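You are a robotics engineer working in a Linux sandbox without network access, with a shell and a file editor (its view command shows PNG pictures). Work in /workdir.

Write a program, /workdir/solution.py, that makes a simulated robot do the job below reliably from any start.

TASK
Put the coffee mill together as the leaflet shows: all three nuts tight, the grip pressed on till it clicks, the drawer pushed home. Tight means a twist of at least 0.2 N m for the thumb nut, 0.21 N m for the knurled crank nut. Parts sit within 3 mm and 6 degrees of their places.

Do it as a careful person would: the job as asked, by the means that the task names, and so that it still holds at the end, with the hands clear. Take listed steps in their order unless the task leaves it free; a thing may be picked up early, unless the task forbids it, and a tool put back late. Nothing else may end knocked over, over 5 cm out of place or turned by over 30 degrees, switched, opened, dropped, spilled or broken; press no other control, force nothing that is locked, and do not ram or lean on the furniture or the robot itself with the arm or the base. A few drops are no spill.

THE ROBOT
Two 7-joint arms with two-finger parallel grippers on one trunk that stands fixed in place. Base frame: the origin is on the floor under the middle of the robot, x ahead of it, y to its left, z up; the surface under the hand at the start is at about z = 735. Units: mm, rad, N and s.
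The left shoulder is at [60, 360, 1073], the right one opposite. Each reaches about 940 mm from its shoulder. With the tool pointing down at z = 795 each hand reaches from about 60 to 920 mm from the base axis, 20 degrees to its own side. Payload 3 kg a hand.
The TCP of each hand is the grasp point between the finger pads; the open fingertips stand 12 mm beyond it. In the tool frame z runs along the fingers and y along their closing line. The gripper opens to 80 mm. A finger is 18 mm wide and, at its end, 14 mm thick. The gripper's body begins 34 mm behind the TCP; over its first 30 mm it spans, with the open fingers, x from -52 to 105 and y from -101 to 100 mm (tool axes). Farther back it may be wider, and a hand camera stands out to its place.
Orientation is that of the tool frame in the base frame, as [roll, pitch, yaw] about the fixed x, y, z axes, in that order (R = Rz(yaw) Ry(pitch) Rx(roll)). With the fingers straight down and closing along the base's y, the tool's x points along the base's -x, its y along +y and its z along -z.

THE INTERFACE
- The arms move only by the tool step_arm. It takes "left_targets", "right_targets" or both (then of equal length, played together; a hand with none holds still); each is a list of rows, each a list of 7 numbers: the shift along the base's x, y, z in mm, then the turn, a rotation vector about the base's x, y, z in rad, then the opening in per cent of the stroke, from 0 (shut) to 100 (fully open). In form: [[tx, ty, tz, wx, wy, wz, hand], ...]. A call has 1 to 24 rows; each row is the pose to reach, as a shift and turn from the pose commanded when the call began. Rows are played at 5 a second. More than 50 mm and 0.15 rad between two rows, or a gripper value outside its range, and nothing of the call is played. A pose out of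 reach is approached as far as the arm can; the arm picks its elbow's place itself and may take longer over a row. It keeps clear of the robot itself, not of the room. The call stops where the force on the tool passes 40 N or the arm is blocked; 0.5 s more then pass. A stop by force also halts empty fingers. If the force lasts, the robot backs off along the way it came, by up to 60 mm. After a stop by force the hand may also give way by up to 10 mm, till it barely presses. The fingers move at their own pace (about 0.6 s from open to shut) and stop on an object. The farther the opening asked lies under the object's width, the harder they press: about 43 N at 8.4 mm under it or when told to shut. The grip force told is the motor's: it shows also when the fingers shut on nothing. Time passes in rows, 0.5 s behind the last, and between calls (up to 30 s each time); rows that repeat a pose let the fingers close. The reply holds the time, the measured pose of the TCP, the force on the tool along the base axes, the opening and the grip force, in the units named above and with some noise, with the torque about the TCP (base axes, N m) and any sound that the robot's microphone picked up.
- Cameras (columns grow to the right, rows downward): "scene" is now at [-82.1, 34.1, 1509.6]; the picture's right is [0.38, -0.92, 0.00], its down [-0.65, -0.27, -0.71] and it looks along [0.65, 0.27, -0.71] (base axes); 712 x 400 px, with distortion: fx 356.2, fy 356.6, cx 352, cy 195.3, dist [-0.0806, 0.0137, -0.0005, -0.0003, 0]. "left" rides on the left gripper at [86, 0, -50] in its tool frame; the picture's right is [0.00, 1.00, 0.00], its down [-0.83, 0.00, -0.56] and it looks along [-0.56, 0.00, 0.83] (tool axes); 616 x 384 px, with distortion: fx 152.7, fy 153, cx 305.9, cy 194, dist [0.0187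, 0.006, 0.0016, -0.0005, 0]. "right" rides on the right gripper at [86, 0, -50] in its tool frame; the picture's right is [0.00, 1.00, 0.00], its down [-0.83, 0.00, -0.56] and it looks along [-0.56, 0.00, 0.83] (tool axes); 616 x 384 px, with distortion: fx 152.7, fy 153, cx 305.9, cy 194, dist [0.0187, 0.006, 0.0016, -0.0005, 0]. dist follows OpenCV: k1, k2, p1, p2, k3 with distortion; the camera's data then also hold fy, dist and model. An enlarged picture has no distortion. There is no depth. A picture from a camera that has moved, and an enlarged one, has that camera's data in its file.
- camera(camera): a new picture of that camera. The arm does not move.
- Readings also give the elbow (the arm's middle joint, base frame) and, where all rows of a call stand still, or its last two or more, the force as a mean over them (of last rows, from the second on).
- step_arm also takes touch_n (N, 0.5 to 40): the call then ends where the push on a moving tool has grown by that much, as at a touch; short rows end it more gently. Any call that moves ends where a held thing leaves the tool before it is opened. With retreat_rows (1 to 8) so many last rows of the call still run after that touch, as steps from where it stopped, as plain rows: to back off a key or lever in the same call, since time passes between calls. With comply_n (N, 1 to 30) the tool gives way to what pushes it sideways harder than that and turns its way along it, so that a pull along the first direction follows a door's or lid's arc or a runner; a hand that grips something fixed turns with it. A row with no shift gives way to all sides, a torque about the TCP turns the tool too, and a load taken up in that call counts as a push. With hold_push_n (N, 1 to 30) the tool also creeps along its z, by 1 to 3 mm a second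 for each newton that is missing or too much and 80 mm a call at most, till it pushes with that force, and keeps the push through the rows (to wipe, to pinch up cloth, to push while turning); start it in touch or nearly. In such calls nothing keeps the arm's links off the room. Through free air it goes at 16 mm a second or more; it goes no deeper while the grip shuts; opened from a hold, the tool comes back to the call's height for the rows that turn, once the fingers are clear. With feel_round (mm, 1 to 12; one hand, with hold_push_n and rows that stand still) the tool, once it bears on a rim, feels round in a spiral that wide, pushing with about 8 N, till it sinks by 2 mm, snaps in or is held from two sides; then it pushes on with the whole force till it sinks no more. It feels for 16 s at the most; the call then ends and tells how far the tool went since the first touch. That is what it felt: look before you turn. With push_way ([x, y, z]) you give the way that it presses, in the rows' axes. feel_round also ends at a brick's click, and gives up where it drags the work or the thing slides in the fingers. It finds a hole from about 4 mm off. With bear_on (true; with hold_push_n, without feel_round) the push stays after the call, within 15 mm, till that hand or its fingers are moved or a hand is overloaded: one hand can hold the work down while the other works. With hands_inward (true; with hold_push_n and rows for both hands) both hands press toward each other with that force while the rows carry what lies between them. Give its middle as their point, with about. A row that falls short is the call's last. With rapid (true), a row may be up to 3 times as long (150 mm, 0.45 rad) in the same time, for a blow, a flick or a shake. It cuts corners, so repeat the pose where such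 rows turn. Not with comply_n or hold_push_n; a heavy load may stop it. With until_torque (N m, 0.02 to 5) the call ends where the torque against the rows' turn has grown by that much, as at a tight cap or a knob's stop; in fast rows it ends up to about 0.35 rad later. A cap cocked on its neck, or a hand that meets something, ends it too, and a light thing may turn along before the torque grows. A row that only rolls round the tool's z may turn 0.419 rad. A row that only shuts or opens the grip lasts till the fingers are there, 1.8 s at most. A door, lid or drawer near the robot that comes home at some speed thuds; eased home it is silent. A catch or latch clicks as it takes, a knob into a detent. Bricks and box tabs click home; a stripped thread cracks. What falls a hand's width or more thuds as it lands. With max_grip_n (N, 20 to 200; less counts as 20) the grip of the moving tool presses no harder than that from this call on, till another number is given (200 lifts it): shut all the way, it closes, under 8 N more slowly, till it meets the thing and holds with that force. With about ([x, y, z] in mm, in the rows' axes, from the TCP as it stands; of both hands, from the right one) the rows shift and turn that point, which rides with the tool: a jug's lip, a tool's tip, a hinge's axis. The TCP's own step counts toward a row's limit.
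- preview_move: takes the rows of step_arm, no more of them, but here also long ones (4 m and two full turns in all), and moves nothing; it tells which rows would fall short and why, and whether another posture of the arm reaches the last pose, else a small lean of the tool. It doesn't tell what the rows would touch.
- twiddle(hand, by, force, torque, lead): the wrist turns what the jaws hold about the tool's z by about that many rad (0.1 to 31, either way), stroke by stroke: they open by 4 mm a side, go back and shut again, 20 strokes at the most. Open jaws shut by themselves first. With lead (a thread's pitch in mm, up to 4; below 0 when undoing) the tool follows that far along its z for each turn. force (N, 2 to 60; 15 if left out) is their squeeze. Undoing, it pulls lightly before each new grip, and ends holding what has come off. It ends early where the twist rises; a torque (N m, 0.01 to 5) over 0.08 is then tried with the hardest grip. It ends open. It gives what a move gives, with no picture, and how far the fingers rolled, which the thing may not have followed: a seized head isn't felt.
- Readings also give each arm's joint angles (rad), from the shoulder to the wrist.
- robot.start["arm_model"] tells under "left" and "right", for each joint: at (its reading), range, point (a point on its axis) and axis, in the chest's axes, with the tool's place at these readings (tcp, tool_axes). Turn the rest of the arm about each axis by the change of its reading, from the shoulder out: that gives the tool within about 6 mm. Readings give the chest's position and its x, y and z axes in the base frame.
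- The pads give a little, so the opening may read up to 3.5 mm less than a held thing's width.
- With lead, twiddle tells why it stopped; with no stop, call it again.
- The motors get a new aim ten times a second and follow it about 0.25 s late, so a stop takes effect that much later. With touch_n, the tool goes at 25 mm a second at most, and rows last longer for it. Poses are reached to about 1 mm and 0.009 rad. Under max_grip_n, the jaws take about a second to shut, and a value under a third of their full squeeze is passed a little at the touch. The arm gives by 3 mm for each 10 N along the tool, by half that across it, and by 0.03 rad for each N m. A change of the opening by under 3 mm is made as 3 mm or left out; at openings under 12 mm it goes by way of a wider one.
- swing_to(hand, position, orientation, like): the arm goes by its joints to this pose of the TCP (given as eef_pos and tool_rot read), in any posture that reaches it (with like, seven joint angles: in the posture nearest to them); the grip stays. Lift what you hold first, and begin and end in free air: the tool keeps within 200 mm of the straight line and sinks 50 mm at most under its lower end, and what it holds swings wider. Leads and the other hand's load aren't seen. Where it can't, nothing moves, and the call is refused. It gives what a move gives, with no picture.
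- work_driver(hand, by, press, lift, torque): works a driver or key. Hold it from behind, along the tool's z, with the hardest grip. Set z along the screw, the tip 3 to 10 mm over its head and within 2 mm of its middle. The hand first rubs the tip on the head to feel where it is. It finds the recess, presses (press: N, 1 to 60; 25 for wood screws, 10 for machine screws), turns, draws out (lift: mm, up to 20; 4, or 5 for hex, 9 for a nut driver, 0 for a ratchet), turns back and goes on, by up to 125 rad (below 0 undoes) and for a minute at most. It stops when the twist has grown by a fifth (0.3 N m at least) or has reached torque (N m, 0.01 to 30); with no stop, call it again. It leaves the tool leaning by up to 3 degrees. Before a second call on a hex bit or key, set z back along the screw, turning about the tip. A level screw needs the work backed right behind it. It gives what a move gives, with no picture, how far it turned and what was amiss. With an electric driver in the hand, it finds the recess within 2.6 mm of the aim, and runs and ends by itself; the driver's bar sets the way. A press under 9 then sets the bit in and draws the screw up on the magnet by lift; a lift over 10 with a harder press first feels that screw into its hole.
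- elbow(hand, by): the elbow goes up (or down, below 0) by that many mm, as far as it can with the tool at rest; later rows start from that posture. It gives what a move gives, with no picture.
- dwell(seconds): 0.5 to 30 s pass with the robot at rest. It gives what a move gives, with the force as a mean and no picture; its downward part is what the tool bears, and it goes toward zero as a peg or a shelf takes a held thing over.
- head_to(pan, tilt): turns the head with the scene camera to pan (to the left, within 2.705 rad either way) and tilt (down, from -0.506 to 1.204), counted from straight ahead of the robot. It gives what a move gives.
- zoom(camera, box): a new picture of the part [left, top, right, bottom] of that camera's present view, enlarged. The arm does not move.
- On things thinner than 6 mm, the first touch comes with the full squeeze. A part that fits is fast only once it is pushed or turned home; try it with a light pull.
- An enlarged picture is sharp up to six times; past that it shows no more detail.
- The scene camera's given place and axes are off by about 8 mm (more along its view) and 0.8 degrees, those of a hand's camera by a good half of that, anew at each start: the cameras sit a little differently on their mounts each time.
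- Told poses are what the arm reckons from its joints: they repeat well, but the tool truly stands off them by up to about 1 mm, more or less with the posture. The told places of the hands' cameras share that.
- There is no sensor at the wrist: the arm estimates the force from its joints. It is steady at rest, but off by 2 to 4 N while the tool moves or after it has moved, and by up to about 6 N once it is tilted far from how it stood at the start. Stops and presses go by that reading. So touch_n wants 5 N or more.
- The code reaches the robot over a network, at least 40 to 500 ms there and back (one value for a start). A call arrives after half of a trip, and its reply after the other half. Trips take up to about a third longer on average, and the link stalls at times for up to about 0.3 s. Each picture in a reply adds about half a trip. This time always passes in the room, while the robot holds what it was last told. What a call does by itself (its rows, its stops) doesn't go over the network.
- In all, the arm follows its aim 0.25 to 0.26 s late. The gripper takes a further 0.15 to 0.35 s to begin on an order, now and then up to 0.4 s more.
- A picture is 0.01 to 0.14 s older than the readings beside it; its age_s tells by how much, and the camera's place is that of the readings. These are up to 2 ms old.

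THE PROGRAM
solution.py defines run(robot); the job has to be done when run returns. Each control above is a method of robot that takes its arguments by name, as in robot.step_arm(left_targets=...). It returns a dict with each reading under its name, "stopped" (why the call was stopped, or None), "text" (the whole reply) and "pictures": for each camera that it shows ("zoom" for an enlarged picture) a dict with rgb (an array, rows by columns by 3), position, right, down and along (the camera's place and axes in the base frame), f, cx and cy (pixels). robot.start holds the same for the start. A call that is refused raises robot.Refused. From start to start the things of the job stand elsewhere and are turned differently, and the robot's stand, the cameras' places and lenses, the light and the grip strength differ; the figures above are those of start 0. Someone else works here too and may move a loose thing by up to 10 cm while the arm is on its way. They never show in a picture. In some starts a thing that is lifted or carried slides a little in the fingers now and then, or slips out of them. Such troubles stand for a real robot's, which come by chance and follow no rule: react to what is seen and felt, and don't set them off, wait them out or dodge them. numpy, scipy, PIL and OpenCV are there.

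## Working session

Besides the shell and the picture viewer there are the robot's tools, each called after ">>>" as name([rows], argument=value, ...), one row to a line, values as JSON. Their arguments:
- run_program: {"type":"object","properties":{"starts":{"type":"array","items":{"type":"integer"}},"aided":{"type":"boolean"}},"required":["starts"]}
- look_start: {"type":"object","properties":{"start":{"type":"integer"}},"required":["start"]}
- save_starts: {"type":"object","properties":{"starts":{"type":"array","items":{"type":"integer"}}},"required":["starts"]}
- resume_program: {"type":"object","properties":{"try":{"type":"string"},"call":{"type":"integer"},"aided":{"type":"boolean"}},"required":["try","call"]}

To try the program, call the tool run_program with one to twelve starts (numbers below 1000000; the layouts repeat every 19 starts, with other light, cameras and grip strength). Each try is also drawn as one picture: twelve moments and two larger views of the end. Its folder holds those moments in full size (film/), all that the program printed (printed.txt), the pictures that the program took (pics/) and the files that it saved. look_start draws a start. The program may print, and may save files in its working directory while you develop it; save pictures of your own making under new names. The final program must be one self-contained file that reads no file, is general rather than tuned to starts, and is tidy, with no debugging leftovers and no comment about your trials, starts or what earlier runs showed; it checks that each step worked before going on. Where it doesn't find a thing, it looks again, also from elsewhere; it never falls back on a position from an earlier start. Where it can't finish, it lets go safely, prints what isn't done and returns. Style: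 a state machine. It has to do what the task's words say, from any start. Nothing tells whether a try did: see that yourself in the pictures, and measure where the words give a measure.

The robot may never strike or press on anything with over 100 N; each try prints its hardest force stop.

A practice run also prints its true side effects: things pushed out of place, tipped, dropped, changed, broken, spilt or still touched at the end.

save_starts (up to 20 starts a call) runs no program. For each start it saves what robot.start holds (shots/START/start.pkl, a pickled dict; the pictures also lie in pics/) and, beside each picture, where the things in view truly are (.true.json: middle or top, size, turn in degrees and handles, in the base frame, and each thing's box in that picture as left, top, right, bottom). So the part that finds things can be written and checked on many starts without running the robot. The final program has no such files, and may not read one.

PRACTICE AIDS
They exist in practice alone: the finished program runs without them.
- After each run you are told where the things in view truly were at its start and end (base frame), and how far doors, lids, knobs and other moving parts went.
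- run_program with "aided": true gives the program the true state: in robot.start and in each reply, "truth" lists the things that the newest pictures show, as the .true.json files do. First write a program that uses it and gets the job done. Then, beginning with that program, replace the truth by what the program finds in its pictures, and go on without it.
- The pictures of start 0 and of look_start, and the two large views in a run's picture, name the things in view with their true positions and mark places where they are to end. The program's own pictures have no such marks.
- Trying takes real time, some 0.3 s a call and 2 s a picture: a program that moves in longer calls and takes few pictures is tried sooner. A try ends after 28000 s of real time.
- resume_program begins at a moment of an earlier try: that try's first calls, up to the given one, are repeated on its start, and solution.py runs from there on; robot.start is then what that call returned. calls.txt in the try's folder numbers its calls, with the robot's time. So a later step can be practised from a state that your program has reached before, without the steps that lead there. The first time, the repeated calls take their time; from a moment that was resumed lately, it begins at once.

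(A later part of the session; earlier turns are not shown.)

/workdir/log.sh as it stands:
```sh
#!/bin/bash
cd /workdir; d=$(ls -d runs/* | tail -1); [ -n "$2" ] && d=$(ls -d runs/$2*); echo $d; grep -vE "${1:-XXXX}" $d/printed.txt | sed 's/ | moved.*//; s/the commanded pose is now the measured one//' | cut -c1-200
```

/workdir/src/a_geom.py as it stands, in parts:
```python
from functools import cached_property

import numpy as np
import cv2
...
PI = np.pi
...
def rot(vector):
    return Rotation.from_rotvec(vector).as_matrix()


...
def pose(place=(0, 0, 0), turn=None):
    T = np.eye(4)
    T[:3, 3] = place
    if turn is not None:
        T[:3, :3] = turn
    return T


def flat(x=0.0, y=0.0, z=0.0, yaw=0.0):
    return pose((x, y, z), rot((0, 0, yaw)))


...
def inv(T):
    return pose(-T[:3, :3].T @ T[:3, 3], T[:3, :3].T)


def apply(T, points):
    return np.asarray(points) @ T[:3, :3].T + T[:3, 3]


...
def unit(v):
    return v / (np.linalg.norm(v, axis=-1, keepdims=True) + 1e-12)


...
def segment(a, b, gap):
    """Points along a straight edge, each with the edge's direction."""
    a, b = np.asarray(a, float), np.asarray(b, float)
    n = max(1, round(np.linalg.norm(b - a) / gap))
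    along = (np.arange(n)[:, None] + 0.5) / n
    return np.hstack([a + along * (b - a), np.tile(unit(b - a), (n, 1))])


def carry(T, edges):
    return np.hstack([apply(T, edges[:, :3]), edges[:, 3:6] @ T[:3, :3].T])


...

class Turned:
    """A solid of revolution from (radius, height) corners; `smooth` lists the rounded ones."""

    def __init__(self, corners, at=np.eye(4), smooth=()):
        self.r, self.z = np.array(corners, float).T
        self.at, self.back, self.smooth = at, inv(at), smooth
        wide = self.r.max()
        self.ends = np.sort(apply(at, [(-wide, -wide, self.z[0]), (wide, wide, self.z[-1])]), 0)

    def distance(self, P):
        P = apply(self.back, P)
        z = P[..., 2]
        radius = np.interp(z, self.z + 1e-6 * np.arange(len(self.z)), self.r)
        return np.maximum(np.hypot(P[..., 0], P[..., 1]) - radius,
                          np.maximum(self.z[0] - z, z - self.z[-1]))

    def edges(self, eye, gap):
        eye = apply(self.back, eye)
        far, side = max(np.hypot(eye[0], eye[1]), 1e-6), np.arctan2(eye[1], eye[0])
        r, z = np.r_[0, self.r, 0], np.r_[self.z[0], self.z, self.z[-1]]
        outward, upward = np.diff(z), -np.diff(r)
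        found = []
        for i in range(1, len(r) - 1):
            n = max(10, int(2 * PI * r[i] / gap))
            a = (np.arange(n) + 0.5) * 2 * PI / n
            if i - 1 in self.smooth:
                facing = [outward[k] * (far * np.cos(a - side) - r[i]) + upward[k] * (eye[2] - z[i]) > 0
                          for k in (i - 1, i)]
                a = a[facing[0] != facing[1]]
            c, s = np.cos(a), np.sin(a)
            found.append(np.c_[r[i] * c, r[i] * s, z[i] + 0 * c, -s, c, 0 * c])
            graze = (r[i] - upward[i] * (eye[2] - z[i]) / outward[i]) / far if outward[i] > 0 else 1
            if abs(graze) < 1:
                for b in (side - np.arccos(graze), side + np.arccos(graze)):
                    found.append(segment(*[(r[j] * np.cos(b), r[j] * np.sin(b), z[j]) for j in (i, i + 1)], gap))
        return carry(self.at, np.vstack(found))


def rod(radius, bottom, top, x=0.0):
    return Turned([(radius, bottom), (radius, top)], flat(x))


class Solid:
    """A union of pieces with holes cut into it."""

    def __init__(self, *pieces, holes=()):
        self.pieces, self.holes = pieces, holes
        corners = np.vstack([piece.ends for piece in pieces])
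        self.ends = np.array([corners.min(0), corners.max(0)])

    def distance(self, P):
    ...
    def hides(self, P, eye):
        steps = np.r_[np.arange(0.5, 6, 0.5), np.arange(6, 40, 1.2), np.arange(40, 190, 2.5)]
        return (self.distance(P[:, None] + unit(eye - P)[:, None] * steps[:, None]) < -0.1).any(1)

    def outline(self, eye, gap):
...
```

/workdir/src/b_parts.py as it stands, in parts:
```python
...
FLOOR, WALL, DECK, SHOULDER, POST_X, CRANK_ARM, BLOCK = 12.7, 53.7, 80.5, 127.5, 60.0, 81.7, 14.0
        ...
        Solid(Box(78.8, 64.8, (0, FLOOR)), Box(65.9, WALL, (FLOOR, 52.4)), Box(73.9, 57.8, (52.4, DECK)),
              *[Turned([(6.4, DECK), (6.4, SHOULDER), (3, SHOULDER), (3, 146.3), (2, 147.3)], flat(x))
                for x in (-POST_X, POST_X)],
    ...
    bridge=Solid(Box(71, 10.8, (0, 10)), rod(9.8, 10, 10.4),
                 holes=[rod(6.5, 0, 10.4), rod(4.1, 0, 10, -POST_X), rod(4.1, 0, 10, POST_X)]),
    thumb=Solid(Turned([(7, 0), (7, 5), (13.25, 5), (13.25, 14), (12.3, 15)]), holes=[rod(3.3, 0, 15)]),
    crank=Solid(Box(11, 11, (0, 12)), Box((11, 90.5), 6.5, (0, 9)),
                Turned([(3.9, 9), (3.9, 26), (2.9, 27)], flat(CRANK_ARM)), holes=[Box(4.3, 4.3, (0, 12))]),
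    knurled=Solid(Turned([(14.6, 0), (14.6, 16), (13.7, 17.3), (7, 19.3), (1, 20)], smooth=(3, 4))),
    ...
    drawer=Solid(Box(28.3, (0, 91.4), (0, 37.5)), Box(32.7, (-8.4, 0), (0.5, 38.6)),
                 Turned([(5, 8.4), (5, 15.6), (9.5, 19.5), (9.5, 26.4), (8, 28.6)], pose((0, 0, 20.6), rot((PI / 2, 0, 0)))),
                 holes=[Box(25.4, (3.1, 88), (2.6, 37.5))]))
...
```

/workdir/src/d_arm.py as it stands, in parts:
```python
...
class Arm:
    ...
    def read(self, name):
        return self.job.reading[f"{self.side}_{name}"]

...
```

```bash
cd /workdir && python3 - <<'EOF'
s=open('src/a_geom.py').read()
old=s[s.index('class Turned:'):s.index('class Solid:')]
new='''class Turned:
    """A solid of revolution from (radius, height) corners; `smooth` lists the rounded ones."""

    def __init__(self, corners, smooth=()):
        self.r, self.z = np.array(corners, float).T
        self.smooth, wide = smooth, self.r.max()
        self.ends = np.array([(-wide, -wide, self.z[0]), (wide, wide, self.z[-1])])

    def distance(self, P):
        z = P[..., 2]
        radius = np.interp(z, self.z + 1e-6 * np.arange(len(self.z)), self.r)
        return np.maximum(np.hypot(P[..., 0], P[..., 1]) - radius,
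                          np.maximum(self.z[0] - z, z - self.z[-1]))

    def edges(self, eye, gap):
        far, side = max(np.hypot(eye[0], eye[1]), 1e-6), np.arctan2(eye[1], eye[0])
        r, z = np.r_[0, self.r, 0], np.r_[self.z[0], self.z, self.z[-1]]
        outward, upward = np.diff(z), -np.diff(r)
        found = []
        for i in range(1, len(r) - 1):
            n = max(10, int(2 * PI * r[i] / gap))
            a = (np.arange(n) + 0.5) * 2 * PI / n
            if i - 1 in self.smooth:
                facing = [outward[k] * (far * np.cos(a - side) - r[i]) + upward[k] * (eye[2] - z[i]) > 0
                          for k in (i - 1, i)]
                a = a[facing[0] != facing[1]]
            c, s = np.cos(a), np.sin(a)
            found.append(np.c_[r[i] * c, r[i] * s, z[i] + 0 * c, -s, c, 0 * c])
            graze = (r[i] - upward[i] * (eye[2] - z[i]) / outward[i]) / far if outward[i] > 0 else 1
            if abs(graze) < 1:
                for b in (side - np.arccos(graze), side + np.arccos(graze)):
                    found.append(segment(*[(r[j] * np.cos(b), r[j] * np.sin(b), z[j]) for j in (i, i + 1)], gap))
        return np.vstack(found)


class Placed:
    """A solid at a pose."""

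    def __init__(self, solid, at):
        self.solid, self.at, self.back = solid, at, inv(at)
        points = apply(at, corners_of(solid))
        self.ends = np.array([points.min(0), points.max(0)])

    def distance(self, P):
        return self.solid.distance(apply(self.back, P))

    def edges(self, eye, gap):
        return carry(self.at, self.solid.edges(apply(self.back, eye), gap))


def corners_of(solid):
    return np.array(list(product(*solid.ends.T)))


def rod(radius, bottom, top):
    return Turned([(radius, bottom), (radius, top)])


'''
s=s.replace(old,new).replace("from functools import cached_property\n","from functools import cached_property\nfrom itertools import product\n")
s=s.replace('''        steps = np.r_[np.arange(0.5, 6, 0.5), np.arange(6, 40, 1.2), np.arange(40, 190, 2.5)]
        return (self.distance(P[:, None] + unit(eye - P)[:, None] * steps[:, None]) < -0.1).any(1)
''','''        """Which points lie behind the solid, seen from the eye."""
        steps = np.r_[np.arange(0.5, 6, 0.5), np.arange(6, 40, 1.2), np.arange(40, 190, 2.5)]
        rays = P[:, None] + unit(eye - P)[:, None] * steps[:, None]
        blocked = ((rays > self.ends[0]) & (rays < self.ends[1])).all(2)
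        blocked[blocked] = self.distance(rays[blocked]) < -0.1
        return blocked.any(1)
''')
open('src/a_geom.py','w').write(s)
s=open('src/b_parts.py').read()
s=s.replace("*[Turned([(6.4, DECK), (6.4, SHOULDER), (3, SHOULDER), (3, 146.3), (2, 147.3)], flat(x))","*[Placed(Turned([(6.4, DECK), (6.4, SHOULDER), (3, SHOULDER), (3, 146.3), (2, 147.3)]), flat(x))")
s=s.replace("rod(4.1, 0, 10, -POST_X), rod(4.1, 0, 10, POST_X)]","*[Placed(rod(4.1, 0, 10), flat(x)) for x in (-POST_X, POST_X)]]")
s=s.replace("Turned([(3.9, 9), (3.9, 26), (2.9, 27)], flat(CRANK_ARM))","Placed(Turned([(3.9, 9), (3.9, 26), (2.9, 27)]), flat(CRANK_ARM))")
s=s.replace("Turned([(5, 8.4), (5, 15.6), (9.5, 19.5), (9.5, 26.4), (8, 28.6)], pose((0, 0, 20.6), rot((PI / 2, 0, 0)))),","Placed(Turned([(5, 8.4), (5, 15.6), (9.5, 19.5), (9.5, 26.4), (8, 28.6)]),\n                        pose((0, 0, 20.6), rot((PI / 2, 0, 0)))),")
open('src/b_parts.py','w').write(s)
EOF
grep -n "run 017\|twiddle" runs/017_start2/printed.txt | head; grep -n "TEXT\|twiddled\|nut \|down" runs/017_start2/printed.txt | cut -c1-420 | tail -30; cat runs/017_start2/calls.txt | tail -12 | cut -c1-200
```

```text
78:   ! 142 twiddle ['fingers rolled: 6.283', 'strokes: 3']
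80:[142] twiddled t 219.0 [565.2 295.9 896.4] yaw -164.01 tilt [-0.09  0.23] F [-0.2 -0.6 -0.5] M [0.27, -0.02, -0.08] w 41.3 0.1
84:   ! 144 twiddle ['fingers rolled: 6.283', 'strokes: 3']
86:[144] twiddled t 249.0 [564.6 295.5 895.6] yaw -163.79 tilt [ 0.03 -0.11] F [ 0.6 -0.4 -1.4] M [0.25, 0.08, -0.08] w 41.3 0.1
90:   ! 146 twiddle ['fingers rolled: 6.283', 'strokes: 3']
92:[146] twiddled t 278.9 [564.2 295.7 894.6] yaw -163.79 tilt [-0.09 -0.17] F [ 0.4 -0.9 -2. ] M [0.35, 0.25, 0.03] w 41.3 0.0
96:   ! 148 twiddle ['fingers rolled: 6.283', 'strokes: 3']
98:[148] twiddled t 308.7 [564.2 295.7 894.1] yaw -164.13 tilt [-0.49  0.11] F [-1.7 -0.1  0.2] M [0.13, -0.16, -0.15] w 41.3 0.2
7:   down [-0.85  0.35 -0.12] yaw 0.11 tilt [ 0.03 -0.29]
20:   down [ 0.13  0.37 -0.34] yaw 0.04 tilt [0.07 0.07]
33:   down [0.12 0.01 0.19] yaw -0.02 tilt [ 0.09 -0.  ]
71:[140] down t 198.3 [566.1 296.1 897.9] yaw 15.91 tilt [-0.38  0.17] F [-1.  -0.7 -1.7] M [0.2, 0.01, -0.03] w 26.2 40.9
79:   TEXT ['fingers rolled: 6.283', 'strokes: 3'] {'stopped': None, 't': 219.0, 'stops so far': '6, the hardest at 60 N', 'fingers rolled': 6.283, 'strokes': 3}
80:[142] twiddled t 219.0 [565.2 295.9 896.4] yaw -164.01 tilt [-0.09  0.23] F [-0.2 -0.6 -0.5] M [0.27, -0.02, -0.08] w 41.3 0.1
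83:nut [0.24 0.2  4.82] yaw 179.92 tilt [-0.35  0.18] [([584.0, 64.0, 742.0], 51.0, 0), ([565.0, 296.0, 884.0], -73.0, 0)]
85:   TEXT ['fingers rolled: 6.283', 'strokes: 3'] {'stopped': None, 't': 249.0, 'stops so far': '6, the hardest at 60 N', 'fingers rolled': 6.283, 'strokes': 3}
86:[144] twiddled t 249.0 [564.6 295.5 895.6] yaw -163.79 tilt [ 0.03 -0.11] F [ 0.6 -0.4 -1.4] M [0.25, 0.08, -0.08] w 41.3 0.1
89:nut [ 0.42 -0.39  3.6 ] yaw -179.85 tilt [-0.06  0.16] [([584.0, 64.0, 742.0], 51.0, 0), ([565.0, 296.0, 883.0], -73.0, 0)]
91:   TEXT ['fingers rolled: 6.283', 'strokes: 3'] {'stopped': None, 't': 278.9, 'stops so far': '6, the hardest at 60 N', 'fingers rolled': 6.283, 'strokes': 3}
92:[146] twiddled t 278.9 [564.2 295.7 894.6] yaw -163.79 tilt [-0.09 -0.17] F [ 0.4 -0.9 -2. ] M [0.35, 0.25, 0.03] w 41.3 0.0
95:nut [ 0.15 -0.81  2.48] yaw -179.85 tilt [-0.23  0.08] [([584.0, 64.0, 742.0], 51.0, 0), ([565.0, 296.0, 882.0], -72.0, 0)]
97:   TEXT ['fingers rolled: 6.283', 'strokes: 3'] {'stopped': None, 't': 308.7, 'stops so far': '6, the hardest at 60 N', 'fingers rolled': 6.283, 'strokes': 3}
98:[148] twiddled t 308.7 [564.2 295.7 894.1] yaw -164.13 tilt [-0.49  0.11] F [-1.7 -0.1  0.2] M [0.13, -0.16, -0.15] w 41.3 0.2
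101:nut [ 0.08 -0.71  1.72] yaw 179.80 tilt [-0.34  0.04] [([584.0, 64.0, 742.0], 51.0, 0), ([564.0, 296.0, 881.0], -71.0, 0)]
138 195.7 s step_arm
139 195.8 s zoom
140 198.3 s step_arm
141 198.3 s zoom
142 219.0 s twiddle
143 219.1 s zoom
144 249.0 s twiddle
145 249.1 s zoom
146 278.9 s twiddle
147 278.9 s zoom
148 308.7 s twiddle
149 308.8 s zoom
```

```bash
cd /workdir && ./log.sh 'fit ' 016 | cut -c1-260 | head -70
```

```text
runs/016_start2
ring 6.436460546302323 [ 0.  0. 21.] yaw -45.00 tilt [0. 0.] [625.94 311.05 800.39] yaw 16.62 tilt [-0.    0.24]
[19] picked t 27.6 [460.1 699.5 784.8] yaw 26.50 tilt [-0.09 -0.4 ] F [-0.6  0.  -0.4] M [0.12, 0.01, -0.19] w 42.0 41.2
held [-0.33  0.42 20.84] yaw -45.58 tilt [ 0.04 -0.05]
=== checkpoint 19 ring picked
   ! 24 step_arm ["stopped in row 7 (left hand): TOUCH"]
   down [ 0.58  1.01 12.98] yaw 0.13 tilt [ 0.39 -0.32]
   ! 25 step_arm ['the left tool went since the first touch: [0.9, -1.5, -6.9]', 'stopped in row 4 (left hand): the force on the tool passed its limit at 40 N (the readings are from after the stop); '
   felt [ 0.74 -0.48  6.08] yaw 0.13 tilt [0.27 0.13]
   ! 26 step_arm ['stopped in row 2 (left hand): the force on the tool passed its limit at 40 N (the readings are from after the stop); ']
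   down [ 1.04 -0.49  6.08] yaw 0.13 tilt [0.22 0.18]
   ! 27 step_arm ['the left tool went since the first touch: [-0.4, -0.7, 0.1]', 'stopped in row 4 (left hand): the force on the tool passed its limit at 40 N (the readings are from after the stop); '
   felt [ 0.58 -0.98  6.08] yaw 0.13 tilt [0.22 0.18]
   seen [ 0.58 -0.98  6.08] yaw 0.13 tilt [0.22 0.18]
   ! 33 step_arm ["stopped in row 5 (left hand): TOUCH"]
   down [ 0.96  0.4  13.18] yaw 0.35 tilt [ 0.22 -0.06]
   ! 34 step_arm ['the left tool went since the first touch: [0.4, -0.8, -7.0]', 'stopped in row 4 (left hand): it sank and bears again, or is held from two sides; ']
   felt [ 0.66 -0.66  6.18] yaw -0.11 tilt [-0.03  0.03]
   ! 35 step_arm ["stopped in row 2 (left hand): TOUCH"]
   down [ 1.14 -0.67  6.18] yaw -0.17 tilt [-0.02 -0.14]
   ! 36 step_arm ['the left tool went since the first touch: [-2.7, 1.8, 0.1]', 'stopped in row 4 (left hand): the force on the tool passed its limit at 40 N (the readings are from after the stop); ']
   felt [-0.92  1.46  6.07] yaw 0.06 tilt [-0.23 -0.42]
   seen [-0.92  1.46  6.07] yaw 0.06 tilt [-0.23 -0.42]
   ! 42 step_arm ["stopped in row 5 (left hand): TOUCH"]
   down [ 0.56 -0.09 13.2 ] yaw -0.37 tilt [ 0.22 -0.23]
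   ! 43 step_arm ['the left tool went since the first touch: [0.1, -1.2, -7.2]', 'stopped in row 4 (left hand): it sank and bears again, or is held from two sides; ']
   felt [ 0.22 -1.55  6.11] yaw 0.03 tilt [-0.11 -0.3 ]
   ! 44 step_arm ["stopped in row 2 (left hand): TOUCH"]
   down [ 0.04 -1.81  6.  ] yaw -0.03 tilt [-0.11 -0.3 ]
   ! 45 step_arm ['the left tool went since the first touch: [-0.2, 1.2, 0.1]', 'stopped in row 4 (left hand): the force on the tool passed its limit at 40 N (the readings are from after the stop); ']
   felt [ 0.3  -0.52  6.  ] yaw 0.03 tilt [-0.07 -0.26]
   seen [ 0.61 -0.6   5.34] yaw 0.32 tilt [-0.27 -0.91]
[46] seated t 73.0 [623.3 312.5 827.2] yaw -29.03 tilt [ 0.03 -0.11] F [ 0.4  1.1 -1.4] M [-0.08, 0.08, -0.15] w 42.0 41.1
[48] clear t 76.9 [623.4 312.3 940.2] yaw -29.08 tilt [-0.09 -0.17] F [ 1.1 -1.4 -0.4] M [0.32, 0.2, -0.02] w 51.1 0.0
in case [-0.54 -0.39 66.92] yaw 179.80 tilt [ 0.01 -0.18] [([624.0, 313.0, 814.0], 16.0, 0)] [([623.0, 312.0, 808.0], -164.0, 0)]
=== checkpoint 50 ring done
spindle 0.0019090904148468257 [ 0.  0. 90.] yaw 90.00 tilt [0. 0.] [622.35 312.37 796.31] yaw -163.93 tilt [-0.03 -0.21]
[59] picked t 86.7 [653.  554.  867.7] yaw -0.21 tilt [ 0.21 -0.11] F [-0.6  0.9 -1.8] M [0.16, -0.05, -0.18] w 11.2 40.5
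held [-0.17 -1.28 89.9 ] yaw 89.82 tilt [-0.13 -0.58]
=== checkpoint 59 spindle picked
   ! 65 step_arm ["stopped in row 9 (left hand): TOUCH"]
   down [ 0.12 -0.22 -0.47] yaw -0.06 tilt [-0.15 -0.31]
   seen [ 0.12 -0.22 -0.47] yaw -0.06 tilt [-0.15 -0.31]
[66] seated t 99.2 [623.3 313.9 886.2] yaw -74.46 tilt [-0.61 -0.52] F [-1.2  1.1  1. ] M [0.05, -0.1, -0.07] w 11.2 41.0
[68] clear t 102.5 [623.2 314.  940.2] yaw -74.41 tilt [-0.49 -0.63] F [ 1.2  1.5 -0.1] M [-0.09, 0.11, -0.2] w 20.3 0.2
in case [-0.14  0.14 61.76] yaw 0.63 tilt [-0.08  0.21] [([623.0, 313.0, 852.0], -164.0, 0)] [([623.0, 312.0, 808.0], -164.0, 0)]
=== checkpoint 70 spindle done
hopper 2.7127753016134206 [ 41.15 -11.03  44.5 ] yaw -110.17 tilt [-20.88  27.43] [622.85 312.43 814.77] yaw 135.97 tilt [ 0.11 -0.14]
[79] picked t 115.0 [574.2 765.2 809.5] yaw 53.02 tilt [-20.79  27.47] F [-0.7  1.  -2.5] M [-0.01, 0.05, -0.14] w 5.2 40.9
held [40.99 -9.57 44.13] yaw -104.92 tilt [-19.53  28.06]
=== checkpoint 79 hopper picked
   down [0.05 0.15 0.75] yaw 0.12 tilt [-0.22  0.12]
   seen [0.05 0.15 0.75] yaw 0.12 tilt [-0.22  0.12]
[88] seated t 136.7 [599.7 346.8 859.7] yaw 31.09 tilt [-19.51  27.98] F [ 1.3  0.8 -1.6] M [0.05, 0.29, -0.11] w 5.2 41.5
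[90] clear t 140.3 [599.2 346.9 939.9] yaw 31.08 tilt [-19.46  27.98] F [ 1.1  1.8 -3.1] M [-0.15, 0.34, -0.19] w 14.3 0.1
in case [ 0.88  0.86 80.93] yaw -59.88 tilt [-0.22  0.13] [([623.0, 311.0, 837.0], 138.0, 0)] [([623.0, 312.0, 808.0], -164.0, 0)]
=== checkpoint 92 hopper done
bridge 6.825627000607474 [-37.   0.  14.] yaw 180.00 tilt [0. 0.] [622.62 311.9  860.29] yaw -164.08 tilt [-0.03 -0.18]
[102] picked t 152.8 [470.4 512.7 777.7] yaw -101.79 tilt [-0.21  0.  ] F [-0.8  0.3 -1.8] M [0.25, -0.08, -0.17] w 21.3 40.9
held [-37.12  -0.19  13.41] yaw -179.46 tilt [-0.13 -0.42]
=== checkpoint 102 bridge picked
   ! 108 step_arm ["stopped in row 19 (left hand): TOUCH"]
   down [-0.29 -0.04  1.07] yaw -0.15 tilt [-0.09 -0.1 ]
   seen [ 0.66 -0.09  2.25] yaw -0.11 tilt [-0.08 -0.96]
   ! 114 step_arm ["stopped in row 8 (left hand): TOUCH"]
   down [ 0.25 -0.03  1.17] yaw 0.17 tilt [-0.   -0.22]
   seen [ 0.8  -0.14  2.1 ] yaw -0.00 tilt [-0.03 -0.89]
   ! 120 step_arm ["stopped in row 8 (left hand): TOUCH"]
   down [-0.23  0.29  1.33] yaw 0.13 tilt [ 0.09 -0.34]
   seen [0.33 0.2  2.1 ] yaw -0.03 tilt [ 0.07 -0.9 ]
```

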